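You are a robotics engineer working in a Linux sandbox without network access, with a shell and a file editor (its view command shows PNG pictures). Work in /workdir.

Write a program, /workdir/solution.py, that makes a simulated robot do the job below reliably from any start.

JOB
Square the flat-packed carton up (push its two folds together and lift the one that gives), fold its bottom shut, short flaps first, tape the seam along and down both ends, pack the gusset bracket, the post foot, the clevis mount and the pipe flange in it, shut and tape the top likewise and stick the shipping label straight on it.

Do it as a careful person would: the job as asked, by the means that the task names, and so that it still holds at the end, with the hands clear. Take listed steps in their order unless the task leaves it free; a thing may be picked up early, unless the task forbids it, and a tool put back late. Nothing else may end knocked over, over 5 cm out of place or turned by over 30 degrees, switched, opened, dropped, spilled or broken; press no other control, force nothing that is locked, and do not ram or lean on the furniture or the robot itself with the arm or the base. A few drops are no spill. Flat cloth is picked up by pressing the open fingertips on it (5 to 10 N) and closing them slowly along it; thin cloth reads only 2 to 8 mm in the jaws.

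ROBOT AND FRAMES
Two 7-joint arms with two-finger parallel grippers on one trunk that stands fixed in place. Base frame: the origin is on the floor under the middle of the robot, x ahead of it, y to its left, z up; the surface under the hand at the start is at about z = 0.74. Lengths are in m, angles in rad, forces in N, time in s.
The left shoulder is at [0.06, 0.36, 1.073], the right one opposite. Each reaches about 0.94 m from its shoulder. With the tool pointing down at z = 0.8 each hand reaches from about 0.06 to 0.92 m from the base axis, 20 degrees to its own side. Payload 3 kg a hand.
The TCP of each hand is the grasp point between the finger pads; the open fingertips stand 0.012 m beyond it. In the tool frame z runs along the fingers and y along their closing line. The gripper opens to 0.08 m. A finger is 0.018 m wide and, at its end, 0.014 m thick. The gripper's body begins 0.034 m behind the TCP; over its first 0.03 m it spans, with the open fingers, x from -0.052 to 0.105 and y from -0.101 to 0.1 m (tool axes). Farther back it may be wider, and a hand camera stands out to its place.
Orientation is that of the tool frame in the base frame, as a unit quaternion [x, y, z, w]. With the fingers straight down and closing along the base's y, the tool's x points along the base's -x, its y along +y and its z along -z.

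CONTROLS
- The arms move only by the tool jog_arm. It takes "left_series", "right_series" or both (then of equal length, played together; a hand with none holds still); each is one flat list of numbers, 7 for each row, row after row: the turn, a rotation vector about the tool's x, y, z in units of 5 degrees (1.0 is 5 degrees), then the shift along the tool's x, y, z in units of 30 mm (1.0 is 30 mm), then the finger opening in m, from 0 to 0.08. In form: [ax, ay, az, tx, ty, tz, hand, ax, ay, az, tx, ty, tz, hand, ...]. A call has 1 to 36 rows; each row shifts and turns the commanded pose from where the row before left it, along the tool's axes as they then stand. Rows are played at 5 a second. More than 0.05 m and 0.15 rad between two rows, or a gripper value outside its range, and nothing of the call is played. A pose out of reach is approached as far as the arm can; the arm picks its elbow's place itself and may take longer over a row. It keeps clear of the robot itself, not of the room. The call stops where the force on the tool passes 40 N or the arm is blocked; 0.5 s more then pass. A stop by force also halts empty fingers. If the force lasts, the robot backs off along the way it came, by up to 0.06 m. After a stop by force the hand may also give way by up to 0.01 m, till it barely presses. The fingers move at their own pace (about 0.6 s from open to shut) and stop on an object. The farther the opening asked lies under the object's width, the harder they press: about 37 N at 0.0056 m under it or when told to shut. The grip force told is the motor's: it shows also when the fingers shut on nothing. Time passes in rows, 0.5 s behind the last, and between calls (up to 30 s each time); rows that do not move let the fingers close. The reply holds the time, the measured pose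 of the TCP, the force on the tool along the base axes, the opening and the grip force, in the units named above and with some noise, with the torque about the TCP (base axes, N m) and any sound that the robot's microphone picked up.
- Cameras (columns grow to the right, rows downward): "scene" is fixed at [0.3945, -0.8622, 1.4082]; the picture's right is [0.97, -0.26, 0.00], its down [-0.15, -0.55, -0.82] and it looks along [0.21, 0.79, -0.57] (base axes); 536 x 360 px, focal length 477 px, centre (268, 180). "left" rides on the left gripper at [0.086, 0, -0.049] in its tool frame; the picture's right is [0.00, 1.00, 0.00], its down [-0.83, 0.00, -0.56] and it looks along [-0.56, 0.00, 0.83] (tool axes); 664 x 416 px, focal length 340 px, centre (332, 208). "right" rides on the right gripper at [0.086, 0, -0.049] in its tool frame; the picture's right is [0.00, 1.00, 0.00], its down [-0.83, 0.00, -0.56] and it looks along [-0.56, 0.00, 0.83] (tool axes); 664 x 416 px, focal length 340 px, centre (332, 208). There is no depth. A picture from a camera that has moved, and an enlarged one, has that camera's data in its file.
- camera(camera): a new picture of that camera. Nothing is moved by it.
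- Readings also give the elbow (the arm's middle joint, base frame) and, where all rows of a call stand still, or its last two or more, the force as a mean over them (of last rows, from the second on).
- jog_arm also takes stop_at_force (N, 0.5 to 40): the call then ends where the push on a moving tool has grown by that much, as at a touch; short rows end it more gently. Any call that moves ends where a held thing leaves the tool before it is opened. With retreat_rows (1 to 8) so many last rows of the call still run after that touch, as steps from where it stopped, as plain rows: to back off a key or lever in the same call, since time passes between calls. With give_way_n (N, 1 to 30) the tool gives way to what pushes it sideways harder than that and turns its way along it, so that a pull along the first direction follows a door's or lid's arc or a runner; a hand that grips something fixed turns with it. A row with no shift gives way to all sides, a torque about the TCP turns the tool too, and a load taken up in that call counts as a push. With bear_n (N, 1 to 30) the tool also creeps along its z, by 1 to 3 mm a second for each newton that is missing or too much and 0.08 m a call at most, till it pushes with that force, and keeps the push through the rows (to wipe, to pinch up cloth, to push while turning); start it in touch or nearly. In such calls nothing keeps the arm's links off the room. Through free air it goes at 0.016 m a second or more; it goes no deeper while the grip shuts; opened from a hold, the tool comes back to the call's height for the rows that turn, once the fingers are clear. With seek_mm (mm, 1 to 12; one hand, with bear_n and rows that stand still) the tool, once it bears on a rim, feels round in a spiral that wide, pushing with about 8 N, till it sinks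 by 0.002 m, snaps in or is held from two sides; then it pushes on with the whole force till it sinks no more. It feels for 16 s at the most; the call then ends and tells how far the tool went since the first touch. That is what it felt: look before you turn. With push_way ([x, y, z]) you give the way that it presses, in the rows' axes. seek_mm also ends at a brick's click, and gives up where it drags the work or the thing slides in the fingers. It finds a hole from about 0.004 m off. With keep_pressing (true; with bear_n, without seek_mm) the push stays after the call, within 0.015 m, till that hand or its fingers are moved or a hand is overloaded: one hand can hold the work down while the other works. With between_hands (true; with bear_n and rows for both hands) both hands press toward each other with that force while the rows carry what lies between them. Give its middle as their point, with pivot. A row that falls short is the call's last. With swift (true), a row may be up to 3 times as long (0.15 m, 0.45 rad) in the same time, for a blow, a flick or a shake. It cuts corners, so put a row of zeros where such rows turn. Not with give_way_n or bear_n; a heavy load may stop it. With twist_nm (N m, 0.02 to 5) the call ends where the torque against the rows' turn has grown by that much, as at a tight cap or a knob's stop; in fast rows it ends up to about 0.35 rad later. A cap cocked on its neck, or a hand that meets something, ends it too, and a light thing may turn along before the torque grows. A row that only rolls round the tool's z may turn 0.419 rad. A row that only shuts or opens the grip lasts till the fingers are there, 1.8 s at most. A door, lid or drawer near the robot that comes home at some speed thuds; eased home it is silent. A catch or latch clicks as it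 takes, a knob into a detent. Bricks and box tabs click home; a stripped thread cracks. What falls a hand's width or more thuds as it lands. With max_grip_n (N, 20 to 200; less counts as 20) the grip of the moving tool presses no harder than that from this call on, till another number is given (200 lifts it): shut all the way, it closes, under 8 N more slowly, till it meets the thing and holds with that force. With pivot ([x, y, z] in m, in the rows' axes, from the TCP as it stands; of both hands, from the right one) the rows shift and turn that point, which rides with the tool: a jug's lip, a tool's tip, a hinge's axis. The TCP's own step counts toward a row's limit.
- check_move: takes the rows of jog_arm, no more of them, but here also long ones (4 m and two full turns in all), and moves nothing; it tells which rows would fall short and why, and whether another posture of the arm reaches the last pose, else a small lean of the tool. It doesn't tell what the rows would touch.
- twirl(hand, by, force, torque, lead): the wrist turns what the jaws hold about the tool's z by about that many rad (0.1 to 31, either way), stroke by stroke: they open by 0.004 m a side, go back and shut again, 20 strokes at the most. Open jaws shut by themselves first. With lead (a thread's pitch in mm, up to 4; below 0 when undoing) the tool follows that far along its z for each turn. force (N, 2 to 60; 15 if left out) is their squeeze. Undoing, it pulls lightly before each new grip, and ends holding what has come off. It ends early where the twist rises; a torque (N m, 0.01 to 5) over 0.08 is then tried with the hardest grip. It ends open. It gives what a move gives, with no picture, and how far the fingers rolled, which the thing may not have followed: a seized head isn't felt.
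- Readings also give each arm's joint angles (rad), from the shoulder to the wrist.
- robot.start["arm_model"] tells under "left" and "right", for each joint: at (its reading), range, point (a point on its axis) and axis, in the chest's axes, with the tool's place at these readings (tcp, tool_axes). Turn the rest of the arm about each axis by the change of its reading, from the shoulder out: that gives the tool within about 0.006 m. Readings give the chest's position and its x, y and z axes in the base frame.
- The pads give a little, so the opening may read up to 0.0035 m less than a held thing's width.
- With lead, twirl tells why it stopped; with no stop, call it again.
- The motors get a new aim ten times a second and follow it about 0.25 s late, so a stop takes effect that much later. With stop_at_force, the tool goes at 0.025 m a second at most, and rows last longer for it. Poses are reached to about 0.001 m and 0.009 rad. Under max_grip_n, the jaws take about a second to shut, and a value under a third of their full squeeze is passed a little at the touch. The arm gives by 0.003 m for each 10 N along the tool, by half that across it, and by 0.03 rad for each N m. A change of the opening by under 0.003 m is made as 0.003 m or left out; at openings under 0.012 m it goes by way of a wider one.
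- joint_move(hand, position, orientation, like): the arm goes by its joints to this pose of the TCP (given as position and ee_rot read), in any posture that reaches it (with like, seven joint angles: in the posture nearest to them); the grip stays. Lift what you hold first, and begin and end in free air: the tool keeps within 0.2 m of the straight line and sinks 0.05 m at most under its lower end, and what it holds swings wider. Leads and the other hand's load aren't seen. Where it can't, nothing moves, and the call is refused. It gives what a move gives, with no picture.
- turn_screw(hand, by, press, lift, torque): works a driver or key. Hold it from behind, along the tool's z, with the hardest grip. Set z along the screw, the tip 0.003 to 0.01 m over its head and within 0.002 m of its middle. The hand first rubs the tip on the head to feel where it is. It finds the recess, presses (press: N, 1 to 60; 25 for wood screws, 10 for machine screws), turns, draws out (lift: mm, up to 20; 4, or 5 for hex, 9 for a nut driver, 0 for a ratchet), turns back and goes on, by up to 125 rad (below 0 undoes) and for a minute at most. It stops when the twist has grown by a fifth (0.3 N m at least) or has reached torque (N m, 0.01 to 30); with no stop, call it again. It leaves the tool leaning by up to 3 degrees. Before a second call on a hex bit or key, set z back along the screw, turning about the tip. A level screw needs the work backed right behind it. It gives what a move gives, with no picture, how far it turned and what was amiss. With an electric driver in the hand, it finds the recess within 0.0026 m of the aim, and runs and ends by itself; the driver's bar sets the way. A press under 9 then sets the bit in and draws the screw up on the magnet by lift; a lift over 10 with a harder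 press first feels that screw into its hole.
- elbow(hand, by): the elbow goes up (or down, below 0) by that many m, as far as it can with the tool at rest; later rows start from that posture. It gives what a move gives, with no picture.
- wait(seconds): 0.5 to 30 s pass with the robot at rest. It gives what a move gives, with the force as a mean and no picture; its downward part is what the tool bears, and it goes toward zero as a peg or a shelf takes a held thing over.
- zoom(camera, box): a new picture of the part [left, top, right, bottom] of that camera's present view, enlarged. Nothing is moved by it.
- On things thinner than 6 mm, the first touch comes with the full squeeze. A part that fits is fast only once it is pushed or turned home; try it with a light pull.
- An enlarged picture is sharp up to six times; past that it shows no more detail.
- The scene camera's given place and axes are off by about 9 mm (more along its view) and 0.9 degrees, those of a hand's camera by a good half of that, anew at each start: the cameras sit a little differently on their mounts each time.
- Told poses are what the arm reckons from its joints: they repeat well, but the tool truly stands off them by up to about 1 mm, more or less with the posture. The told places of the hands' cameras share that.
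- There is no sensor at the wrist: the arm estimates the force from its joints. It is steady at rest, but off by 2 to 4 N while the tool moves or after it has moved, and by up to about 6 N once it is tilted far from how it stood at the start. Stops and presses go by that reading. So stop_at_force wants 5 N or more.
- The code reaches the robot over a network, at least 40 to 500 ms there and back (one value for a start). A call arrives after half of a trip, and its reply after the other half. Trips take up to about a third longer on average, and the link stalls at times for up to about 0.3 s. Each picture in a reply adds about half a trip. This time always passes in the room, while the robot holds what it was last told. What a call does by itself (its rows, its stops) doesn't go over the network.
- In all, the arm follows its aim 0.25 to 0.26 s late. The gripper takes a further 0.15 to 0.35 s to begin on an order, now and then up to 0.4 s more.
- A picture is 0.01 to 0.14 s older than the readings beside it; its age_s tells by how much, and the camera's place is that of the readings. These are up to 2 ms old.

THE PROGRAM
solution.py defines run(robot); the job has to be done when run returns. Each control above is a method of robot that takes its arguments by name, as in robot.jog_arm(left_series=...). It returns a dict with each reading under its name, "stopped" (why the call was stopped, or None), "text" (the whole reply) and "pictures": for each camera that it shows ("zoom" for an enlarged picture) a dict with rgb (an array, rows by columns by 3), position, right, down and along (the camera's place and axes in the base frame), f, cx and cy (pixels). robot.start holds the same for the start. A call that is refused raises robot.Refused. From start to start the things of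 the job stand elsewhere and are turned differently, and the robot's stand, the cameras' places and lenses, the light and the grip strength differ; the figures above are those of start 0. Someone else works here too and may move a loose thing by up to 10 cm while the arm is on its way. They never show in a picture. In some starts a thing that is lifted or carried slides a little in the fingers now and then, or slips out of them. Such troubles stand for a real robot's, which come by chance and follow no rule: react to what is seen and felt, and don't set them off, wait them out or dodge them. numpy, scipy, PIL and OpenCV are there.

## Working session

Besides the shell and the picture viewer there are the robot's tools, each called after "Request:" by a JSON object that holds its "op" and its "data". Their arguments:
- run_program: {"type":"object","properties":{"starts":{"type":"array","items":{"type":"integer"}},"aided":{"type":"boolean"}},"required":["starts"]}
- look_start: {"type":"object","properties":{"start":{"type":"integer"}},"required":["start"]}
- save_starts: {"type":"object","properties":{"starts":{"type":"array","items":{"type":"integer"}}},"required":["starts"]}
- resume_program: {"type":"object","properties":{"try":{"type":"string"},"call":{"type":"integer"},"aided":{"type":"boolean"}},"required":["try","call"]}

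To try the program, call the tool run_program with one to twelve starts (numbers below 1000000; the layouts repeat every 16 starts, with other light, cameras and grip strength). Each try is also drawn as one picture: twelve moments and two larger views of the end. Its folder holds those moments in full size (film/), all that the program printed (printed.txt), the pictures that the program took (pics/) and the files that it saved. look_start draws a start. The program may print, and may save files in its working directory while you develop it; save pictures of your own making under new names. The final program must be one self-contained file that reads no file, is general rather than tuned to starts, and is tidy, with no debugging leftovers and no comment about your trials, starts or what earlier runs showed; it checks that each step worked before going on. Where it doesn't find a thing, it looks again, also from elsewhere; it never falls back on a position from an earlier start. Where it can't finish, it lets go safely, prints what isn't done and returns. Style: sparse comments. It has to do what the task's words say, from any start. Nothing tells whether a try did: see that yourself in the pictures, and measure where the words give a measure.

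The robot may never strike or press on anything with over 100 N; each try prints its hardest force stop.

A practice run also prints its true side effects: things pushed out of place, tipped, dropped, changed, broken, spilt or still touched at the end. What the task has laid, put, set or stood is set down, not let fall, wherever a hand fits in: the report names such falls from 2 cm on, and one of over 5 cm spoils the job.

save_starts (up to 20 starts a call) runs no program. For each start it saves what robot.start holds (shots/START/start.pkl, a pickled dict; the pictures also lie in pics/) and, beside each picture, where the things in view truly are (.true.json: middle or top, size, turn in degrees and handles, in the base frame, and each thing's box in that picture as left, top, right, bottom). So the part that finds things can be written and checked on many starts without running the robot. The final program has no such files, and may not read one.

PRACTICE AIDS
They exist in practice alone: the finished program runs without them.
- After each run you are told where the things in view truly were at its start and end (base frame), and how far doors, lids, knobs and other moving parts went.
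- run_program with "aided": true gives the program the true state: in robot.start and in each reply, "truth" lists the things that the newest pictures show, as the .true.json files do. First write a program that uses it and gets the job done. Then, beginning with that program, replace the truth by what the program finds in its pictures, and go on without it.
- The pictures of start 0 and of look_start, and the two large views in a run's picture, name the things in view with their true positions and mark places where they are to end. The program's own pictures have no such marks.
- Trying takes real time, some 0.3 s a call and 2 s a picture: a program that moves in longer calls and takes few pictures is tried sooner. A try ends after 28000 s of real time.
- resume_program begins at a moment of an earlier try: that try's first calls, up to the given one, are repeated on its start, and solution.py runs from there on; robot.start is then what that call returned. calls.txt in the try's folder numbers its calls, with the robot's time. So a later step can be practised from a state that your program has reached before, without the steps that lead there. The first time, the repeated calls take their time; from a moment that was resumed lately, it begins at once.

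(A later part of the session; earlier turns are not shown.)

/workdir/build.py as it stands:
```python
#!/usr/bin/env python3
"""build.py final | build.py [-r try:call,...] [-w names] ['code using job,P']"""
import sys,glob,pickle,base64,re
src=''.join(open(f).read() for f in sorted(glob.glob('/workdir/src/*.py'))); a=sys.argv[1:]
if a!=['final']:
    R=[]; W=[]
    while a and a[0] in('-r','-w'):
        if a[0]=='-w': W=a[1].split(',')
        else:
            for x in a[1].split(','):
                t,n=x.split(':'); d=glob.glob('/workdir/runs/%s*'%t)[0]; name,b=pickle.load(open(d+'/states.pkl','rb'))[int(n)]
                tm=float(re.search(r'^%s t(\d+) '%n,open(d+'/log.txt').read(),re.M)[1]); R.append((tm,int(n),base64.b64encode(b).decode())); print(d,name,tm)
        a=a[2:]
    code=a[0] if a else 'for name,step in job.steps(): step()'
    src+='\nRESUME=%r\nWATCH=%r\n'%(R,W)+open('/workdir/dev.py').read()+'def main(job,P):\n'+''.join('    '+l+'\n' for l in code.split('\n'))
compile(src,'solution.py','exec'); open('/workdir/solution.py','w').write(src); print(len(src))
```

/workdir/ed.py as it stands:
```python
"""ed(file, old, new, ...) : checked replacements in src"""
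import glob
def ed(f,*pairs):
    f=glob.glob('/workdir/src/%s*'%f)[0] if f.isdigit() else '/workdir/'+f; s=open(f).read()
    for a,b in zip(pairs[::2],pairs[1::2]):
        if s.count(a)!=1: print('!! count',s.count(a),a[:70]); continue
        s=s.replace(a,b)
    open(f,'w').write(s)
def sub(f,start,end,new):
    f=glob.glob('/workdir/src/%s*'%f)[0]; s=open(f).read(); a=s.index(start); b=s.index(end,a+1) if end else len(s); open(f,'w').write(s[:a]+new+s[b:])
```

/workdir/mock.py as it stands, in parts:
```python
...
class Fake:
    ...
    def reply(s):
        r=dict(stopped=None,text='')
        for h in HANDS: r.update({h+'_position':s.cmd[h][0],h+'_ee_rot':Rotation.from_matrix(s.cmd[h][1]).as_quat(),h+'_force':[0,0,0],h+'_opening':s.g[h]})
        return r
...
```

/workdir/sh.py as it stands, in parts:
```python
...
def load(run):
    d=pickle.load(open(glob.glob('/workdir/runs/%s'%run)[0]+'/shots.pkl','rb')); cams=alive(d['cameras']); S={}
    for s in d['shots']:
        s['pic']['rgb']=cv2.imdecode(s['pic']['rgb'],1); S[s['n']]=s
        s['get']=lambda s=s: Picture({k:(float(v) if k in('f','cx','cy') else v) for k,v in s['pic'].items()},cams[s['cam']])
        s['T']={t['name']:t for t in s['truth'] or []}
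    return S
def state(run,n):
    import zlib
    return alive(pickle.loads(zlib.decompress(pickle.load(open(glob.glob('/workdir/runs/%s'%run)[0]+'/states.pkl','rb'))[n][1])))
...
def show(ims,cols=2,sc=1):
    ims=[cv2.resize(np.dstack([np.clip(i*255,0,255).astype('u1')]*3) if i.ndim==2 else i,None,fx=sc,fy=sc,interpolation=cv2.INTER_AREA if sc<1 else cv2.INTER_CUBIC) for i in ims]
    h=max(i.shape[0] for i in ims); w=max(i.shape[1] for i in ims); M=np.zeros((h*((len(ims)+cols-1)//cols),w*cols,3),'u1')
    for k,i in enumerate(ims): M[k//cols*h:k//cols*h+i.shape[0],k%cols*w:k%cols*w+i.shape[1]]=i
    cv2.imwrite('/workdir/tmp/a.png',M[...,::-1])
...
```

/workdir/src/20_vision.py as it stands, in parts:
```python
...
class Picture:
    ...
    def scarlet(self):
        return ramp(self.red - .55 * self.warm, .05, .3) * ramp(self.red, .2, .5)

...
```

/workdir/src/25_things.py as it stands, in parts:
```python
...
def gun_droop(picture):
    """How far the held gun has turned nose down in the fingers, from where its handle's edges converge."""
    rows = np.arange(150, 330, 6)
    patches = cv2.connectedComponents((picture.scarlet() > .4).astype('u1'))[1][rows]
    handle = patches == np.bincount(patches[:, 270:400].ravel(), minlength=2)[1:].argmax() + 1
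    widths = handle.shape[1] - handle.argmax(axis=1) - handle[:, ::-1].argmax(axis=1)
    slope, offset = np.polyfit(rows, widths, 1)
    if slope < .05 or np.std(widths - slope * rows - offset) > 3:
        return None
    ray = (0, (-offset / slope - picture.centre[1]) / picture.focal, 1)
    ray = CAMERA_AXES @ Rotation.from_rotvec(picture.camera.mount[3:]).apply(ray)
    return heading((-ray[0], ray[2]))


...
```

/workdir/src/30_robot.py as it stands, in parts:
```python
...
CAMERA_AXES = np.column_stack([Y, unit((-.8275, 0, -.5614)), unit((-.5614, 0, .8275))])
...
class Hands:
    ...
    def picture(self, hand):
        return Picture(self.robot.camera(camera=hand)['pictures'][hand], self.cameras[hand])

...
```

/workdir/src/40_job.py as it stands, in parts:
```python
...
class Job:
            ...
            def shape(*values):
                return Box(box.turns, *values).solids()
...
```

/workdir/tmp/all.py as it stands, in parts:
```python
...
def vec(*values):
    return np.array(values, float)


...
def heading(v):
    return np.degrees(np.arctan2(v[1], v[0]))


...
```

```bash
cd /workdir; for s in 12 9 15 2; do echo == $s; grep -nE "left the|limit at|thud" -B3 -A3 runs/054_start$s/log.txt | cut -c1-200 | cut -d' ' -f1-30 | head -14; done; grep -E "!!" -A3 runs/054_start3/log.txt | head -6 | cut -c1-200;  grep -E "!!" -B2 -A3 runs/054_start15/log.txt | head -7 | cut -c1-250; cat > tmp/t2.py <<'E'
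exec(open('/workdir/sh.py').read())
B=load('054_start12'); ns=[n for n in B if n>=184][:4]; print(ns)
show([B[n]['pic']['rgb'] for n in ns],2,.7)
for n in ns: print(n,B[n]['T'].get('red tape gun'))
E
python3 tmp/t2.py
```

```text
== 12
24-181 t337 raise_gun
25-184 t346 !! raise_gun the tape gun has slipped
26-184 t346 put_gun_back
27:187 t355   > heard: thud
28:187 t355   > stopped in row 19 (right hand): the held thing left the tool
29:187 t355 !! put_gun_back stopped in row 19 (right hand): the held thing left the tool; the commanded pose is now the measured one
30:187 t355 !! shut_and_tape stopped in row 19 (right hand): the held thing left the tool; the commanded pose is now the measured one
31-194 t364 !! look_at_box the carton is not clearly seen
32-194 t364 look_at_box 0 [ 0.5769 -0.1391] [-28  89  90  90  90  90] [0.18] | C[ 0.585 -0.057  0.866] y11 t90 bB:47 bw:93 fB:45
33-194 t364 shut_and_tape
== 9
47-327 t575 raise_gun
48-330 t583 !! raise_gun the tape gun has slipped
49-330 t583 put_gun_back
50:334 t595   > heard: thud
51:334 t595   > stopped in row 5 (right hand): the held thing left the tool
52:334 t595 !! put_gun_back stopped in row 5 (right hand): the held thing left the tool; the commanded pose is now the measured one
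53:334 t595 !! shut_and_tape stopped in row 5 (right hand): the held thing left the tool; the commanded pose is now the measured one
54-342 t605 look_at_box 0 [ 0.5942 -0.1808] [-27  89  91  90  47  47] [0.68] | C[ 0.559 -0.249  0.866] y-26 t90 bB:47 bw:92 fB:46
55-342 t605 STOPPED the long flaps are not held shut
== 15
53-314 t564 raise_gun
54-317 t572 !! raise_gun the tape gun has slipped
55-317 t572 put_gun_back
56:320 t582   > heard: thud
57:320 t582   > stopped in row 21 (right hand): the held thing left the tool
58:320 t582 !! put_gun_back stopped in row 21 (right hand): the held thing left the tool; the commanded pose is now the measured one
59:320 t582 !! shut_and_tape stopped in row 21 (right hand): the held thing left the tool; the commanded pose is now the measured one
60-327 t591 look_at_box 0 [ 0.5843 -0.1784] [-25  89  91  78  46  48] [0.78] | C[ 0.551 -0.247  0.866] y-24 t90 bB:47 bw:92 fB:46
61-327 t591 STOPPED the long flaps are not held shut
== 2
43-291 t537 follow_box 0 [ 0.6139 -0.1526] [-21  89  90  90  90  90] [0.64] | C[ 0.586 -0.225  0.866] y-21 t90 bB:90 bw:93 fB:90
44-292 t537 take_gun
45-303 t552 raise_gun
46:304 t554   > stopped in row 4 (right hand): the held thing left the tool
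47:304 t554 !! raise_gun stopped in row 4 (right hand): the held thing left the tool; the commanded pose is now the measured one
48-304 t554 put_gun_back
49:309 t572   > stopped in row 5 (right hand): passed its limit at 49 N 
50:309 t572 !! put_gun_back stopped in row 5 (right hand): the force on the tool passed its limit at 49 N (the readings are from after the stop); the commanded
51:309 t572 !! shut_and_tape stopped in row 5 (right hand): the force on the tool passed its limit at 49 N (the readings are from after the stop); the commanded
52-317 t584 look_at_box 0 [ 0.6155 -0.1535] [-21  89  77  77  47  47] [0.68] | C[ 0.587 -0.224  0.866] y-21 t90 bB:47 bw:92 fB:45
53-317 t584 STOPPED the long flaps are not held shut
44 t68 !! take_part the clevis mount is not gripped
44 t68  took clevis mount opening 0.0357 [0.8] (array([ 1., -0., 37.]), 71.0, 0, 3)
44 t68 !! park the clevis mount is not gripped
52 t82 look_for_parts 0.5000000000000002 {'clev': ([0.702, 0.036], [1.0, -1.0]), 'pipe': ([0.703, 0.15], [1.0, -1.0]), 'post': ([0.546, 0.089], [1.0, -1.0]), 'guss': ([0.563, -0.015], [1.0, -1.0])}
52 t82 park clevis mount
52 t82 take_part clevis mount [-180.       0.       0.006    0.008]
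35 t53 park gusset bracket
35 t53 take_part gusset bracket [-180.      0.      0.      0.02]
41 t60 !! take_part the gusset bracket is not where it was
41 t60  took gusset bracket opening 0.0678 [0.01] (array([ 7., 64., 49.]), 140.0, 0, 0)
41 t60 !! park the gusset bracket is not where it was
49 t71 look_for_parts 0.4040000000000002 {'post': ([0.482, 0.147], [1.0, -0.0]), 'clev': ([0.528, 0.223], [0.0, -2.0]), 'guss': ([0.553, 0.043], [-0.0, -2.0]), 'pipe': ([0.593, 0.171], [1.0, -2.0])}
49 t71 park gusset bracket
[184, 190, 193, 194]
184 {'name': 'red tape gun', 'centre': [0.763, -0.237, 1.121], 'size': [0.307, 0.125, 0.058], 'yaw': 153.0, 'tilt': 90, 'foot_top_z': [0.959, 1.283], 'handles': [[0.762, -0.236, 1.216]]}
190 None
193 None
194 None
```

View /workdir/tmp/a.png

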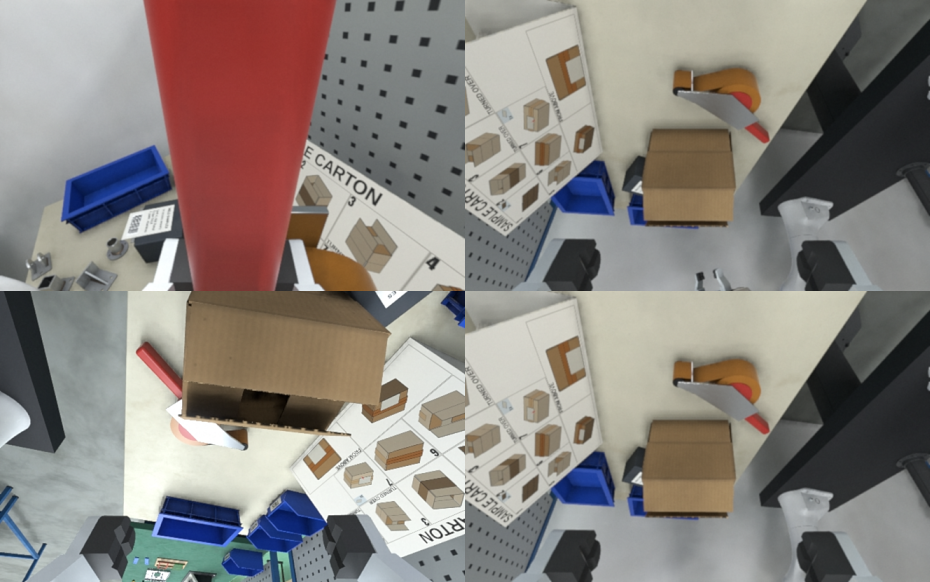

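```bash
cd /workdir; cat > tmp/e.py <<'E'
exec(open('/workdir/ed.py').read())
ed('25',"if slope < .05 or","if slope > -.05 or")
E
python3 tmp/e.py; cat > tmp/t2.py <<'E'
exec(open('/workdir/sh.py').read())
import zlib
for run in sorted(glob.glob('/workdir/runs/05[34]*')):
    r=run.split('/')[-1]; B=load(r); o=[]
    st=pickle.load(open(run+'/states.pkl','rb'))
    F=[(round(state(r,n).hands.reply['right_finger_force']),round(state(r,n).hands.reply['right_opening']*1000,1)) for n,v in st.items() if v[0] in('run_tape','raise_gun')][:1]
    for n,s in B.items():
        if s['where'][0] in('raise_gun',) or (s['where'][0]=='shut_and_tape' and s['cam']=='right'):
            t=s['T'].get('red tape gun'); p,R,_=s['aim']['right']
            if t: d=R.T@(vec(*t['centre'])-p); g=gun_droop(s['get']()); o.append('%.0f/%s'%(heading((-d[0],d[2])),g and round(g)))
    print(r,F,*o)
E
python3 tmp/t2.py
```

```text
053_start0 [(37, 21.9)] 0/-1 1/1 0/0 0/-1 1/1 -1/0
053_start10 [(36, 21.9)] 0/0 0/1 -1/0 0/0 1/1 0/1
053_start12 [(44, 22.0)] 0/-1 0/0 -1/0
053_start14 [(28, 21.8)] 0/-1 8/8 4/4 0/-1 13/13 3/4 0/-1 11/11
053_start2 [(21, 22.0)] 0/-1 45/None 0/-1 42/None 0/-1 44/None
053_start5 [(39, 22.0)] 0/0 -1/1 -0/2 0/0 1/1 -0/3
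053_start8 [(24, 22.1)] 0/0 30/None
053_start9 [(24, 22.0)] 0/0 40/None 0/0 36/None 0/0 45/None
054_start1 [(43, 21.8)] 0/-1 1/0 0/-1 1/0 0/-1 0/0
054_start12 [(44, 22.0)] 0/-1 -1/0
054_start14 [(28, 22.0)] 0/-1 -1/1 0/-1 1/1 0/-1 -1/1
054_start15 [(21, 22.0)] 0/0 9/12 0/0 13/None 0/0 12/13
054_start2 [(21, 22.0)] 0/-1 2/0 0/-1 1/1 0/-1
054_start3 [(36, 22.0)] 0/-1 -0/1 0/0 -1/1 0/0 1/1
054_start4 [(23, 21.9)] 0/-1 3/3 0/-1 3/2 0/-1 2/3
054_start7 [(24, 22.1)] 0/0 1/0 0/0 -0/0 0/0 0/1
054_start8 [(24, 22.1)] 0/-1 -1/0 0/-1 -1/0 0/-1 -1/0
054_start9 [(24, 22.0)] 0/0 -0/2 0/0 1/2 0/0 1/2
```

```bash
cd /workdir
cat > tmp/t2.py <<'E'
exec(open('/workdir/sh.py').read())
B=load('054_start15'); p=B[270]['get'](); q=B[317]['get']()
show([p.rgb,p.scarlet(),q.rgb,q.scarlet()],2,.5)
E
python3 tmp/t2.py; grep -E "take_gun" runs/054_start{15,2,14}/log.txt
```

```text
runs/054_start15/log.txt:210 t375 take_gun
runs/054_start15/log.txt:256 t462 take_gun
runs/054_start15/log.txt:303 t550 take_gun
runs/054_start2/log.txt:200 t349 take_gun
runs/054_start2/log.txt:246 t442 take_gun
runs/054_start2/log.txt:292 t537 take_gun
runs/054_start14/log.txt:203 t369 take_gun
runs/054_start14/log.txt:250 t467 take_gun
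runs/054_start14/log.txt:297 t568 take_gun
```

View /workdir/tmp/a.png

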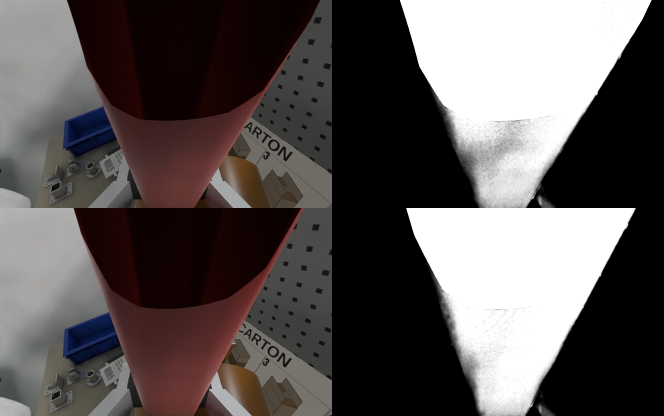

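```bash
cd /workdir; cat > tmp/t2.py <<'E'
exec(open('/workdir/sh.py').read())
D=[]
for run in sorted(glob.glob('/workdir/runs/05[34]*')):
    r=run.split('/')[-1]; B=load(r)
    for n,s in B.items():
        if s['where'][0] in('raise_gun',) or (s['where'][0]=='shut_and_tape' and s['cam']=='right'):
            t=s['T'].get('red tape gun'); p,R,_=s['aim']['right']
            if t: d=R.T@(vec(*t['centre'])-p); P=s['get'](); D.append((r,n,heading((-d[0],d[2])),P,P.scarlet()))
def m(picture,S,rows,th):
    patches = cv2.connectedComponents((S > th).astype('u1'))[1][rows]
    handle = patches == np.bincount(patches[:, 270:400].ravel(), minlength=2)[1:].argmax() + 1
    widths = handle.shape[1] - handle.argmax(axis=1) - handle[:, ::-1].argmax(axis=1)
    slope, offset = np.polyfit(rows, widths, 1)
    ray = (0, (-offset / slope - picture.centre[1]) / picture.focal, 1)
    ray = CAMERA_AXES @ Rotation.from_rotvec(picture.camera.mount[3:]).apply(ray)
    return heading((-ray[0], ray[2])),np.std(widths - slope * rows - offset),slope
for a,b,th in ((150,330,.4),(150,330,.15),(190,330,.15),(190,340,.25),(170,320,.08)):
    R=np.array([(d[2],*m(d[3],d[4],np.arange(a,b,3),th)) for d in D]); ok=R[:,0]<20; e=R[ok,1]-R[ok,0]
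    print(a,b,th,'err',e.mean().round(1),e.std().round(1),abs(e).max().round(1),'res',np.sort(R[ok,2])[-4:].round(1),'big',R[~ok][:,1:].round(1).tolist())
E
python3 tmp/t2.py
```

```text
150 330 0.4 err 0.1 1.1 4.8 res [1.5 1.8 2.1 3.6] big [[6.7, 201.9, -1.6], [17.3, 111.3, -2.3], [26.0, 161.6, -3.2], [133.6, 3.9, 0.3], [7.9, 149.0, -1.7], [-1.9, 132.8, -1.2], [15.8, 162.7, -2.3]]
150 330 0.15 err -0.5 1.0 2.8 res [1.3 1.3 1.6 2.1] big [[6.5, 200.9, -1.6], [18.8, 123.8, -2.4], [25.8, 160.7, -3.2], [133.6, 3.9, 0.3], [7.3, 145.5, -1.7], [-2.0, 132.2, -1.2], [15.7, 162.2, -2.3]]
190 330 0.15 err -0.4 1.2 3.3 res [1.3 1.3 1.4 1.9] big [[10.9, 226.1, -1.9], [23.5, 122.4, -3.1], [31.2, 171.6, -4.5], [136.6, 2.4, 0.2], [17.4, 154.1, -2.7], [14.2, 153.8, -2.4], [24.2, 168.4, -3.6]]
190 340 0.25 err -0.1 1.3 3.3 res [1.5 1.9 2.1 3.1] big [[11.3, 130.8, -2.2], [20.8, 124.0, -2.8], [28.8, 175.5, -3.9], [135.7, 2.7, 0.2], [23.0, 164.5, -3.4], [21.3, 167.6, -3.2], [27.2, 170.9, -4.1]]
170 320 0.08 err -0.6 1.1 3.1 res [1.2 1.2 1.3 1.4] big [[19.0, 205.1, -2.5], [22.9, 115.9, -3.0], [30.9, 164.8, -4.2], [135.6, 2.9, 0.2], [-12.4, 94.1, -0.8], [-20.8, 79.7, -0.5], [12.7, 151.3, -2.1]]
```

```bash
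cd /workdir; cat > tmp/e.py <<'E'
exec(open('/workdir/ed.py').read())
ed('25',"rows = np.arange(150, 330, 6)","rows = np.arange(150, 330, 3)","(picture.scarlet() > .4).astype('u1'))[1][rows]","(picture.scarlet() > .2).astype('u1'))[1][rows]","- offset) > 3:","- offset) > 6:")
E
python3 tmp/e.py; ./build.py -r 054_start15:210,054_start2:200,054_start14:203 'rest,nose=job.take_gun()
job.run_tape(nose,job.raise_gun(nose)); job.put_gun_back(rest,nose); job.look_at_box(job.box); print("rips",job.hands.rips)'
```

```text
/workdir/runs/054_start15 take_gun 375.0
/workdir/runs/054_start2 take_gun 349.0
/workdir/runs/054_start14 take_gun 369.0
100075
```

Request:
{"op": "resume_program", "data": {"try": "054_start2", "call": 200, "aided": true}}

```text
start 2: the program ran to its end; ended at 413 s after 30 calls; force stops 0; side effects: ship gun is still touched; picture: runs/056_start2/film.png
truly, at the start (base frame, m): flat-packed carton middle [0.728, -0.143, 0.742], turned -98.0 degrees; gusset bracket middle [0.659, 0.039, 0.759], turned -94.0 degrees; flat-packed carton inside top [0.684, -0.137, 0.818], turned -98.0 degrees; post foot middle [0.636, 0.136, 0.759], turned -84.0 degrees; clevis mount middle [0.77, 0.068, 0.759], turned 177.0 degrees; pipe flange middle [0.744, 0.152, 0.758], turned -90.0 degrees; shipping label middle [0.881, 0.11, 0.815], turned -74.0 degrees; flat-packed carton back bottom flap middle [0.618, -0.279, 0.751], turned to 0.0 degrees (shut 90.0, open 0.0); flat-packed carton right bottom flap middle [0.617, -0.309, 0.744], turned to -0.0 degrees (shut 90.0, open 0.0); flat-packed carton front bottom flap middle [0.64, -0.13, 0.742], turned to 0.0 degrees (shut 90.0, open 0.0); flat-packed carton left bottom flap middle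 [0.648, -0.101, 0.748], turned to 0.0 degrees (shut 90.0, open 0.0); flat-packed carton back wall middle [0.706, -0.292, 0.751], turned to 178.0 degrees (shut 90.0, open 0.0); flat-packed carton left wall middle [0.732, -0.113, 0.748], turned to 2.0 degrees (shut 90.0, open 0.0); small crate middle [0.81, 0.38, 0.777], turned 1.0 degrees; flat-packed carton back top flap middle [0.794, -0.304, 0.751], turned to 0.0 degrees (shut 90.0, open 0.0); flat-packed carton front top flap middle [0.816, -0.156, 0.742], turned to 0.0 degrees (shut 90.0, open 0.0)
truly, at the end (base frame, m): flat-packed carton middle [0.525, -0.109, 0.866], turned -56.0 degrees; gusset bracket middle [0.662, 0.225, 0.759], turned 0.0 degrees; flat-packed carton inside top [0.589, -0.065, 0.911], turned -56.0 degrees; clevis mount middle [0.77, 0.075, 0.759], turned -135.0 degrees; pipe flange middle [0.744, 0.152, 0.758], turned -90.0 degrees; shipping label middle [0.881, 0.11, 0.815], turned -74.0 degrees; red tape gun middle [0.453, -0.412, 1.057], turned -43.0 degrees; flat-packed carton back bottom flap middle [0.633, -0.043, 0.943], turned to 47.0 degrees (shut 90.0, open 0.0); flat-packed carton left bottom flap middle [0.551, -0.012, 0.914], turned to 88.5 degrees (shut 90.0, open 0.0); flat-packed carton front bottom flap middle [0.547, -0.094, 0.946], turned to 42.0 degrees (shut 90.0, open 0.0); flat-packed carton back wall middle [0.656, -0.027, 0.866], turned to 92.5 degrees (shut 90.0, open 0.0); flat-packed carton left wall middle [0.531, 0.02, 0.866], turned to 87.5 degrees (shut 90.0, open 0.0); flat-packed carton right bottom flap middle [0.631, -0.124, 0.914], turned to 88.6 degrees (shut 90.0, open 0.0); flat-packed carton right wall middle [0.651, -0.156, 0.866], turned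 to 87.5 degrees (shut 90.0, open 0.0); flat-packed carton back top flap middle [0.656, -0.027, 0.778], turned to -0.7 degrees (shut 90.0, open 0.0); flat-packed carton left top flap middle [0.53, 0.021, 0.782], turned to -1.0 degrees (shut 90.0, open 0.0)
truly, parts that move: flat-packed carton back bottom flap turns from 90 (shut) to 0 (open) degrees: 0 at the start, -105 to 90.3 on the way, 47 at the end; flat-packed carton right bottom flap turns from 90 (shut) to 0 (open) degrees: -0 at the start, -9.9 to 122.6 on the way, 88.6 at the end; flat-packed carton front bottom flap turns from 90 (shut) to 0 (open) degrees: 0 at the start, -109.2 to 90.1 on the way, 42 at the end; flat-packed carton left bottom flap turns from 90 (shut) to 0 (open) degrees: 0 at the start, -9.7 to 118.9 on the way, 88.5 at the end; flat-packed carton back wall turns from 90 (shut) to 0 (open) degrees: 178 at the start, 45 to 178 on the way, 92.5 at the end; flat-packed carton left wall turns from 90 (shut) to 0 (open) degrees: 2 at the start, 2 to 135 on the way, 87.5 at the end; flat-packed carton back top flap turns from 90 (shut) to 0 (open) degrees: 0 at the start, -0.8 to 1.9 on the way, -0.7 at the end; flat-packed carton front top flap turns from 90 (shut) to 0 (open) degrees: 0 at the start, -0.3 to 1.9 on the way, 1 at the end
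Stopped the roller does not meet the wall
```

Request:
{"op": "resume_program", "data": {"try": "054_start15", "call": 210, "aided": true}}

```text
start 15: the program ran to its end; ended at 465 s after 74 calls; force stops 0; side effects: ship gun is still touched; picture: runs/057_start15/film.png
truly, at the start (base frame, m): flat-packed carton middle [0.596, -0.159, 0.742], turned -114.0 degrees; gusset bracket middle [0.486, 0.034, 0.759], turned 119.0 degrees; flat-packed carton inside top [0.556, -0.141, 0.818], turned -114.0 degrees; post foot middle [0.481, 0.147, 0.759], turned 0.0 degrees; clevis mount middle [0.57, 0.084, 0.759], turned -72.0 degrees; pipe flange middle [0.592, 0.173, 0.758], turned 0.0 degrees; shipping label middle [0.697, 0.101, 0.815], turned -81.0 degrees; flat-packed carton back wall middle [0.534, -0.296, 0.751], turned to 178.0 degrees (shut 90.0, open 0.0); flat-packed carton back bottom flap middle [0.453, -0.259, 0.751], turned to 0.0 degrees (shut 90.0, open 0.0); flat-packed carton right wall middle [0.522, -0.323, 0.744], turned to 2.0 degrees (shut 90.0, open 0.0); flat-packed carton right bottom flap middle [0.445, -0.288, 0.744], turned to -0.0 degrees (shut 90.0, open 0.0); flat-packed carton back top flap middle [0.615, -0.333, 0.751], turned to 0.0 degrees (shut 90.0, open 0.0); small crate middle [0.66, 0.38, 0.777], turned 1.0 degrees; flat-packed carton right top flap middle [0.599, -0.358, 0.744], turned to -0.0 degrees (shut 90.0, open 0.0); flat-packed carton front bottom flap middle [0.516, -0.122, 0.742], turned to 0.0 degrees (shut 90.0, open 0.0); flat-packed carton left wall middle [0.609, -0.132, 0.748], turned to 2.0 degrees (shut 90.0, open 0.0)
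truly, at the end (base frame, m): flat-packed carton middle [0.553, -0.246, 0.866], turned -24.0 degrees; gusset bracket middle [0.447, 0.225, 0.759], turned 180.0 degrees; flat-packed carton inside top [0.584, -0.176, 0.911], turned -24.0 degrees; post foot middle [0.481, 0.147, 0.759], turned 0.0 degrees; clevis mount middle [0.528, 0.225, 0.759], turned 0.0 degrees; pipe flange middle [0.592, 0.173, 0.758], turned 0.0 degrees; shipping label middle [0.697, 0.101, 0.815], turned -81.0 degrees; red tape gun middle [0.438, -0.412, 1.073], turned -22.0 degrees; flat-packed carton back bottom flap middle [0.605, -0.143, 0.917], turned to 90.0 degrees (shut 90.0, open 0.0); flat-packed carton back wall middle [0.62, -0.108, 0.866], turned to 92.6 degrees (shut 90.0, open 0.0); flat-packed carton left bottom flap middle [0.523, -0.151, 0.913], turned to 89.7 degrees (shut 90.0, open 0.0); flat-packed carton left wall middle [0.489, -0.134, 0.866], turned to 87.4 degrees (shut 90.0, open 0.0); flat-packed carton right bottom flap middle [0.65, -0.203, 0.913], turned to 89.7 degrees (shut 90.0, open 0.0); flat-packed carton front bottom flap middle [0.568, -0.211, 0.917], turned to 90.0 degrees (shut 90.0, open 0.0); label feeder middle [0.722, 0.105, 0.777], turned -81.0 degrees; flat-packed carton right wall middle [0.685, -0.22, 0.866], turned to 87.4 degrees (shut 90.0, open 0.0)
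truly, parts that move: flat-packed carton back wall turns from 90 (shut) to 0 (open) degrees: 178 at the start, 45 to 178 on the way, 92.6 at the end; flat-packed carton back bottom flap turns from 90 (shut) to 0 (open) degrees: 0 at the start, -105.7 to 90.3 on the way, 90 at the end; flat-packed carton right wall turns from 90 (shut) to 0 (open) degrees: 2 at the start, 2 to 135 on the way, 87.4 at the end; flat-packed carton right bottom flap turns from 90 (shut) to 0 (open) degrees: -0 at the start, -9.7 to 121.8 on the way, 89.7 at the end; flat-packed carton back top flap turns from 90 (shut) to 0 (open) degrees: 0 at the start, -0.5 to 1.6 on the way, 0.4 at the end; flat-packed carton right top flap turns from 90 (shut) to 0 (open) degrees: -0 at the start, -0 to 0.8 on the way, 0.8 at the end; flat-packed carton front bottom flap turns from 90 (shut) to 0 (open) degrees: 0 at the start, -108.3 to 90.3 on the way, 90 at the end; flat-packed carton left wall turns from 90 (shut) to 0 (open) degrees: 2 at the start, 2 to 135 on the way, 87.4 at the end
Stopped out of reach, approached as far as the arm can: row 1 (row 1: joint 4, 6 at its end (1 is at the shoulder); short by 0.036 m and 0.14 rad)
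```

```bash
cd /workdir; for d in $(ls -d runs/* | tail -2); do echo $d; cut -c1-150 $d/log.txt; done
```

```text
runs/056_start2
200 t350 take_gun
210 t364 raise_gun
213 t372  droop -0.1 (array([-37.,  17.,  -0.]), np.float64(-0.0), 0) grip 20.4
213 t372 run_tape
215 t376   T press_on_wall [114   0 -49] shift [0 0 0] F [ 1 -2 -3] [-1  1 10]
217 t382   > heard: rip, rip
218 t383   T press_on_top [100   1   8] shift [0 0 0] F [ 1 -1  1] [1 1 8]
219 t384   T press_on_top [101   0   7] shift [ 0  0 -2] F [ 1 -1  3] [2 1 9]
221 t392   > heard: rip, rip
223 t399   > heard: snap
225 t405   T press_on_wall [-113    1  -19] shift [ 0  0 -2] F [-4 -1 -3] [-1  2  9]
226 t406   T press_on_wall [-107    1  -18] shift [ 6  0 -2] F [-4 -2 -2] [-1  3  9]
227 t408   T press_on_wall [-99   0 -18] shift [12  0 -2] F [-5 -2 -3] [-1  3  9]
228 t409   T press_on_wall [-93   0 -18] shift [20  0 -2] F [-4 -2 -3] [-1  3  9]
229 t410   T press_on_wall [-86   1 -18] shift [26  0 -2] F [-2  1 -3] [-1  3  9]
229 t410 !! run_tape the roller does not meet the wall
229 t410 STOPPED the roller does not meet the wall
runs/057_start15
210 t375 take_gun
220 t389 raise_gun
223 t397  droop 9.2 (array([-35.,  17.,   4.]), np.float64(6.5), 0) grip 21.1
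223 t397 run_tape
225 t401   > heard: rip
225 t401   T press_on_wall [113  -1 -48] shift [0 0 0] F [ 8 -1 -7] [-1  0 11]
227 t406   > heard: snap, rip
228 t407   T press_on_top [100   0   9] shift [-1  0  0] F [10 -1 -4] [-2  1 11]
232 t422   > heard: rip, rip, rip, rip
233 t424   > right hand out of reach: row 6 (row 6: joint 6 at its end ; short by 0.006 m and 0.035 rad)
233 t424   Q run_tape right [-1.33  1.3   1.83  2.96  0.22 -0.57  1.3 ]
234 t425   > right hand out of reach: row 1 (row 1: joint 6 at its end ; short by 0.015 m and 0.07 rad)
234 t425   Q run_tape right [-1.35  1.21  1.8   2.97  0.06 -0.57  1.45]
235 t426   > right hand out of reach: row 1 (row 1: joint 6 at its end ; short by 0.026 m and 0.105 rad)
235 t426   Q run_tape right [-1.36  1.19  1.78  2.97 -0.   -0.56  1.5 ]
236 t426   > right hand out of reach: row 1 (row 1: joint 6 at its end ; short by 0.018 m and 0.087 rad)
236 t426   Q run_tape right [-1.35  1.19  1.78  2.98 -0.01 -0.57  1.5 ]
237 t427   > right hand out of reach: row 1 (row 1: joint 6 at its end ; short by 0.018 m and 0.07 rad)
237 t427   Q run_tape right [-1.35  1.18  1.78  2.98 -0.01 -0.57  1.49]
238 t428   > right hand out of reach: row 1 (row 1: joint 6 at its end ; short by 0.017 m and 0.07 rad)
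238 t428   Q run_tape right [-1.36  1.18  1.78  2.98 -0.01 -0.58  1.49]
239 t429   > right hand out of reach: row 1 (row 1: joint 6 at its end ; short by 0.017 m and 0.07 rad)
239 t429   Q run_tape right [-1.36  1.19  1.78  2.98 -0.01 -0.57  1.49]
240 t429   > right hand out of reach: row 1 (row 1: joint 6 at its end ; short by 0.017 m and 0.07 rad)
240 t429   Q run_tape right [-1.35  1.18  1.78  2.98 -0.01 -0.57  1.49]
241 t430   > right hand out of reach: row 1 (row 1: joint 6 at its end ; short by 0.032 m and 0.14 rad)
241 t430   Q run_tape right [-1.35  1.2   1.79  2.99  0.02 -0.57  1.45]
242 t431   > right hand out of reach: row 1 (row 1: joint 6 at its end ; short by 0.021 m and 0.087 rad)
242 t431   Q run_tape right [-1.35  1.18  1.78  2.99 -0.   -0.58  1.47]
243 t432   > right hand out of reach: row 1 (row 1: joint 4, 6 at its end ; short by 0.021 m and 0.087 rad)
243 t432   Q run_tape right [-1.36  1.21  1.79  2.99  0.03 -0.57  1.43]
244 t432   > right hand out of reach: row 1 (row 1: joint 4, 6 at its end ; short by 0.02 m and 0.087 rad)
244 t432   Q run_tape right [-1.36  1.18  1.78  3.   -0.03 -0.58  1.48]
245 t433   > right hand out of reach: row 1 (row 1: joint 4, 6 at its end ; short by 0.02 m and 0.087 rad)
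245 t433   Q run_tape right [-1.35  1.21  1.79  3.    0.04 -0.58  1.41]
246 t434   > right hand out of reach: row 1 (row 1: joint 4, 6 at its end ; short by 0.019 m and 0.087 rad)
246 t434   Q run_tape right [-1.36  1.18  1.78  3.   -0.03 -0.58  1.47]
247 t435   > right hand out of reach: row 1 (row 1: joint 4, 6 at its end ; short by 0.019 m and 0.087 rad)
247 t435   Q run_tape right [-1.36  1.2   1.79  3.    0.02 -0.57  1.41]
248 t435   > right hand out of reach: row 1 (row 1: joint 4, 6 at its end ; short by 0.018 m and 0.07 rad)
248 t435   Q run_tape right [-1.37  1.18  1.78  3.   -0.04 -0.57  1.46]
249 t436   > right hand out of reach: row 1 (row 1: joint 4, 6 at its end ; short by 0.018 m and 0.07 rad)
249 t436   Q run_tape right [-1.36  1.2   1.79  3.    0.03 -0.57  1.4 ]
250 t437   > right hand out of reach: row 1 (row 1: joint 4, 6 at its end ; short by 0.018 m and 0.07 rad)
250 t437   Q run_tape right [-1.36  1.18  1.78  3.01 -0.02 -0.58  1.45]
251 t438   > right hand out of reach: row 1 (row 1: joint 4, 6 at its end ; short by 0.017 m and 0.07 rad)
251 t438   Q run_tape right [-1.36  1.2   1.8   3.01  0.02 -0.57  1.4 ]
252 t438   > right hand out of reach: row 1 (row 1: joint 4, 6 at its end ; short by 0.017 m and 0.07 rad)
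252 t438   Q run_tape right [-1.36  1.18  1.78  3.01 -0.03 -0.58  1.44]
253 t439   > right hand out of reach: row 1 (row 1: joint 4, 6 at its end ; short by 0.031 m and 0.14 rad)
253 t439   Q run_tape right [-1.37  1.16  1.77  3.01 -0.09 -0.57  1.49]
254 t440   > right hand out of reach: row 1 (row 1: joint 4, 6 at its end ; short by 0.02 m and 0.087 rad)
254 t440   Q run_tape right [-1.37  1.15  1.77  3.02 -0.09 -0.57  1.49]
255 t441   > right hand out of reach: row 1 (row 1: joint 4, 6 at its end ; short by 0.019 m and 0.087 rad)
255 t441   Q run_tape right [-1.37  1.14  1.77  3.02 -0.08 -0.58  1.48]
256 t441   > right hand out of reach: row 1 (row 1: joint 4, 6 at its end ; short by 0.01 m and 0.07 rad)
256 t441   Q run_tape right [-1.36  1.16  1.76  3.03 -0.08 -0.58  1.42]
257 t442   > right hand out of reach: row 1 (row 1: joint 4, 6 at its end ; short by 0.015 m and 0.07 rad)
257 t442   Q run_tape right [-1.35  1.19  1.78  3.03 -0.02 -0.58  1.37]
258 t443   > right hand out of reach: row 1 (row 1: joint 4, 6 at its end ; short by 0.015 m and 0.07 rad)
258 t443   Q run_tape right [-1.36  1.19  1.77  3.03 -0.03 -0.57  1.36]
259 t444   > right hand out of reach: row 1 (row 1: joint 4, 6 at its end ; short by 0.015 m and 0.07 rad)
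259 t444   Q run_tape right [-1.36  1.18  1.78  3.03 -0.02 -0.57  1.36]
260 t444   > right hand out of reach: row 1 (row 1: joint 4, 6 at its end ; short by 0.014 m and 0.07 rad)
260 t444   Q run_tape right [-1.35  1.18  1.78  3.03 -0.03 -0.57  1.35]
261 t445   > right hand out of reach: row 1 (row 1: joint 4, 6 at its end ; short by 0.028 m and 0.14 rad)
261 t445   Q run_tape right [-1.35  1.18  1.78  3.03 -0.03 -0.57  1.35]
262 t446   > right hand out of reach: row 1 (row 1: joint 4, 6 at its end ; short by 0.02 m and 0.087 rad)
262 t446   Q run_tape right [-1.35  1.2   1.78  3.03  0.01 -0.58  1.31]
263 t446   > right hand out of reach: row 1 (row 1: joint 4, 6 at its end ; short by 0.02 m and 0.087 rad)
263 t446   Q run_tape right [-1.35  1.2   1.78  3.03  0.01 -0.57  1.31]
264 t447   > right hand out of reach: row 1 (row 1: joint 4, 6 at its end ; short by 0.019 m and 0.087 rad)
264 t447   Q run_tape right [-1.35  1.2   1.78  3.03  0.01 -0.57  1.31]
265 t448   > right hand out of reach: row 1 (row 1: joint 4, 6 at its end ; short by 0.02 m and 0.087 rad)
265 t448   Q run_tape right [-1.35  1.2   1.78  3.03  0.   -0.57  1.3 ]
266 t449   > right hand out of reach: row 1 (row 1: joint 4, 6 at its end ; short by 0.019 m and 0.087 rad)
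266 t449   Q run_tape right [-1.35  1.19  1.78  3.03  0.   -0.58  1.3 ]
267 t450   > right hand out of reach: row 1 (row 1: joint 4, 6 at its end ; short by 0.019 m and 0.087 rad)
267 t450   Q run_tape right [-1.34  1.19  1.78  3.03  0.   -0.58  1.3 ]
268 t450   > right hand out of reach: row 1 (row 1: joint 4, 6 at its end ; short by 0.019 m and 0.087 rad)
268 t450   Q run_tape right [-1.34  1.19  1.78  3.03 -0.   -0.57  1.29]
269 t451   > right hand out of reach: row 1 (row 1: joint 4, 6 at its end ; short by 0.019 m and 0.087 rad)
269 t451   Q run_tape right [-1.34  1.19  1.77  3.03 -0.   -0.57  1.29]
270 t452   > right hand out of reach: row 1 (row 1: joint 4, 6 at its end ; short by 0.019 m and 0.087 rad)
270 t452   Q run_tape right [-1.34  1.19  1.77  3.03 -0.   -0.57  1.29]
271 t452   > right hand out of reach: row 1 (row 1: joint 4, 6 at its end ; short by 0.019 m and 0.087 rad)
271 t452   Q run_tape right [-1.34  1.19  1.78  3.03 -0.01 -0.58  1.28]
272 t453   > right hand out of reach: row 1 (row 1: joint 4, 6 at its end ; short by 0.019 m and 0.07 rad)
272 t453   Q run_tape right [-1.34  1.19  1.77  3.03 -0.01 -0.58  1.28]
273 t454   > right hand out of reach: row 1 (row 1: joint 4, 6 at its end ; short by 0.018 m and 0.07 rad)
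273 t454   Q run_tape right [-1.34  1.19  1.77  3.03 -0.01 -0.58  1.28]
274 t455   > right hand out of reach: row 1 (row 1: joint 4, 6 at its end ; short by 0.018 m and 0.07 rad)
274 t455   Q run_tape right [-1.34  1.19  1.77  3.03 -0.01 -0.57  1.28]
275 t456   > right hand out of reach: row 1 (row 1: joint 4, 6 at its end ; short by 0.018 m and 0.07 rad)
275 t456   Q run_tape right [-1.34  1.19  1.77  3.03 -0.01 -0.57  1.28]
276 t456   > right hand out of reach: row 1 (row 1: joint 4, 6 at its end ; short by 0.018 m and 0.07 rad)
276 t456   Q run_tape right [-1.34  1.19  1.77  3.03 -0.02 -0.57  1.27]
277 t457   > right hand out of reach: row 1 (row 1: joint 4, 6 at its end ; short by 0.018 m and 0.07 rad)
277 t457   Q run_tape right [-1.34  1.19  1.77  3.03 -0.02 -0.57  1.27]
278 t458   > right hand out of reach: row 1 (row 1: joint 4, 6 at its end ; short by 0.018 m and 0.07 rad)
278 t458   Q run_tape right [-1.34  1.19  1.77  3.03 -0.02 -0.57  1.27]
279 t459   > right hand out of reach: row 1 (row 1: joint 4, 6 at its end ; short by 0.018 m and 0.07 rad)
279 t459   Q run_tape right [-1.34  1.19  1.77  3.03 -0.02 -0.57  1.27]
280 t459   > right hand out of reach: row 1 (row 1: joint 4, 6 at its end ; short by 0.018 m and 0.07 rad)
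280 t459   Q run_tape right [-1.34  1.19  1.77  3.03 -0.02 -0.56  1.27]
281 t460   > right hand out of reach: row 1 (row 1: joint 4, 6 at its end ; short by 0.018 m and 0.07 rad)
281 t460   Q run_tape right [-1.34  1.19  1.77  3.03 -0.02 -0.56  1.27]
282 t461   > right hand out of reach: row 1 (row 1: joint 4, 6 at its end ; short by 0.018 m and 0.07 rad)
282 t461   Q run_tape right [-1.34  1.18  1.76  3.03 -0.02 -0.57  1.26]
283 t462   > right hand out of reach: row 1 (row 1: joint 4, 6 at its end ; short by 0.036 m and 0.14 rad)
283 t462   Q run_tape right [-1.34  1.18  1.76  3.03 -0.02 -0.57  1.26]
283 t462 !! run_tape out of reach, approached as far as the arm can: row 1 (row 1: joint 4, 6 at its end (1 is at the shoulder); short by 0.036 m and 
283 t462 STOPPED out of reach, approached as far as the arm can: row 1 (row 1: joint 4, 6 at its end (1 is at the shoulder); short by 0.036 m and 0.14
284 t465   > heard: snap
```

```bash
cd /workdir; sed -n '1,30p' runs/056_start2/calls.txt | tr '\n' ';' | cut -c1-700; echo; for s in 2 15 7 14; do grep -E "look_at_box|follow" runs/054_start$s/log.txt | head -5 | cut -d' ' -f3- | cut -c1-110; done; grep survey runs/054_start2/log.txt | cut -c1-60; python3 - <<'E'
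import glob,cv2,numpy as np
fs=sorted(glob.glob('/workdir/runs/056_start2/film/*'))[4:]; print([f.split('/')[-1] for f in fs])
I=[cv2.resize(cv2.imread(f),(400,268)) for f in fs]; cv2.imwrite('/workdir/tmp/a.png',np.vstack([np.hstack(I[:4]),np.hstack(I[4:8])]))
E
```

```text
1 1.0 s jog_arm;2 2.5 s joint_move;3 3.5 s jog_arm;4 3.6 s camera;5 6.3 s joint_move;6 7.3 s jog_arm;7 7.4 s camera;8 11.0 s joint_move;9 12.4 s jog_arm;10 12.5 s camera;11 15.4 s joint_move;12 16.4 s jog_arm;13 16.6 s camera;14 19.7 s joint_move;15 20.7 s jog_arm;16 20.9 s camera;17 25.3 s joint_move;18 26.4 s jog_arm;19 26.5 s camera;20 29.4 s joint_move;21 30.4 s jog_arm;22 30.5 s camera;23 36.5 s joint_move;24 38.1 s jog_arm;25 38.3 s camera;26 39.8 s jog_arm;27 39.9 s camera;28 41.8 s jog_arm;29 43.5 s jog_arm;30 44.4 s jog_arm;

look_at_box 0 [ 0.6248 -0.1757] [-31  40  -1   3   2  -1] [0.83] | C[ 0.551 -0.189  0.866] y-30 t90 bw:141 lw:
look_at_box 0 [ 0.62   -0.1516] [-26  89   0  -1   0  -2] [0.81] | C[ 0.586 -0.22   0.866] y-26 t90 bw:92 lw:8
look_at_box 0 [ 0.6179 -0.1512] [-25  86  -2  -1 -54 -53] [0.88] | C[ 0.581 -0.219  0.866] y-25 t90 bB:-53 bw:
look_at_box 0 [ 0.6161 -0.1513] [-24  90  64  61 -54 -53] [0.88] | C[ 0.585 -0.221  0.866] y-24 t90 bB:-53 bw:
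follow_box 0 [ 0.6152 -0.1504] [-22  90  90  90  90  90] [0.79] | C[ 0.587 -0.224  0.866] y-21 t90 bB:90 bw:93
look_at_box 0 [ 0.5849 -0.1918] [-31  39   0   2   0   1] [0.78] | C[ 0.51  -0.203  0.866] y-30 t90 bw:142 lw:
look_at_box 0 [ 0.5825 -0.172 ] [-27  90   0   0   0   2] [0.77] | C[ 0.548 -0.239  0.866] y-26 t90 bw:91 lw:8
look_at_box 0 [ 0.5875 -0.1751] [-27  86  -1  -1 -53 -52] [0.81] | C[ 0.548 -0.24   0.866] y-26 t90 bB:-53 bw:
look_at_box 0 [ 0.5867 -0.1755] [-27  90  62  71 -53 -53] [0.77] | C[ 0.551 -0.242  0.866] y-26 t90 bB:-53 bw:
follow_box 0 [ 0.5839 -0.1746] [-25  90  90  90  90  90] [0.7] | C[ 0.552 -0.247  0.866] y-24 t90 bB:90 bw:93 
look_at_box 0 [ 0.6268 -0.1692] [-31  38  -1   3   2   0] [0.76] | C[ 0.551 -0.179  0.866] y-30 t90 bw:143 lw:
look_at_box 0 [ 0.6248 -0.1692] [-26  89  -3   1   2  -1] [0.82] | C[ 0.59  -0.236  0.866] y-25 t90 bw:92 lw:8
look_at_box 0 [ 0.6262 -0.1665] [-26  88  -3   0 -54 -54] [0.91] | C[ 0.589 -0.234  0.866] y-25 t90 bB:-54 bw:
look_at_box 0 [ 0.6244 -0.1655] [-25  90  62  61 -54 -54] [0.9] | C[ 0.592 -0.236  0.866] y-24 t90 bB:-54 bw:9
follow_box 0 [ 0.6247 -0.165 ] [-22  90  90  90  90  90] [0.67] | C[ 0.594 -0.239  0.866] y-21 t90 bB:90 bw:93
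look_at_box 0 [ 0.572  -0.1895] [-31  38   0   2   0  -1] [0.78] | C[ 0.496 -0.201  0.866] y-30 t90 bw:142 lw:
look_at_box 0 [ 0.5696 -0.1801] [-30  93  -1  -1  -1   0] [0.83] | C[ 0.533 -0.248  0.866] y-30 t90 bw:89 lw:9
look_at_box 0 [ 0.5681 -0.1826] [-30  89   0  -1 -53 -53] [0.87] | C[ 0.527 -0.248  0.866] y-30 t90 bB:-53 bw:
look_at_box 0 [ 0.5676 -0.1824] [-30  89  61  60 -53 -53] [0.87] | C[ 0.527 -0.248  0.866] y-29 t90 bB:-53 bw:
follow_box 0 [ 0.5671 -0.1817] [-27  89  90  90  90  90] [0.81] | C[ 0.529 -0.252  0.866] y-27 t90 bB:90 bw:93
0 t0 survey
22 t30 survey 0.5450000000000004 {'pipe': ([0.742, 0.154], [
['04_90s.png', '05_113s.png', '06_137s.png', '07_182s.png', '08_230s.png', '09_286s.png', '10_337s.png', '11_413s.png']
```

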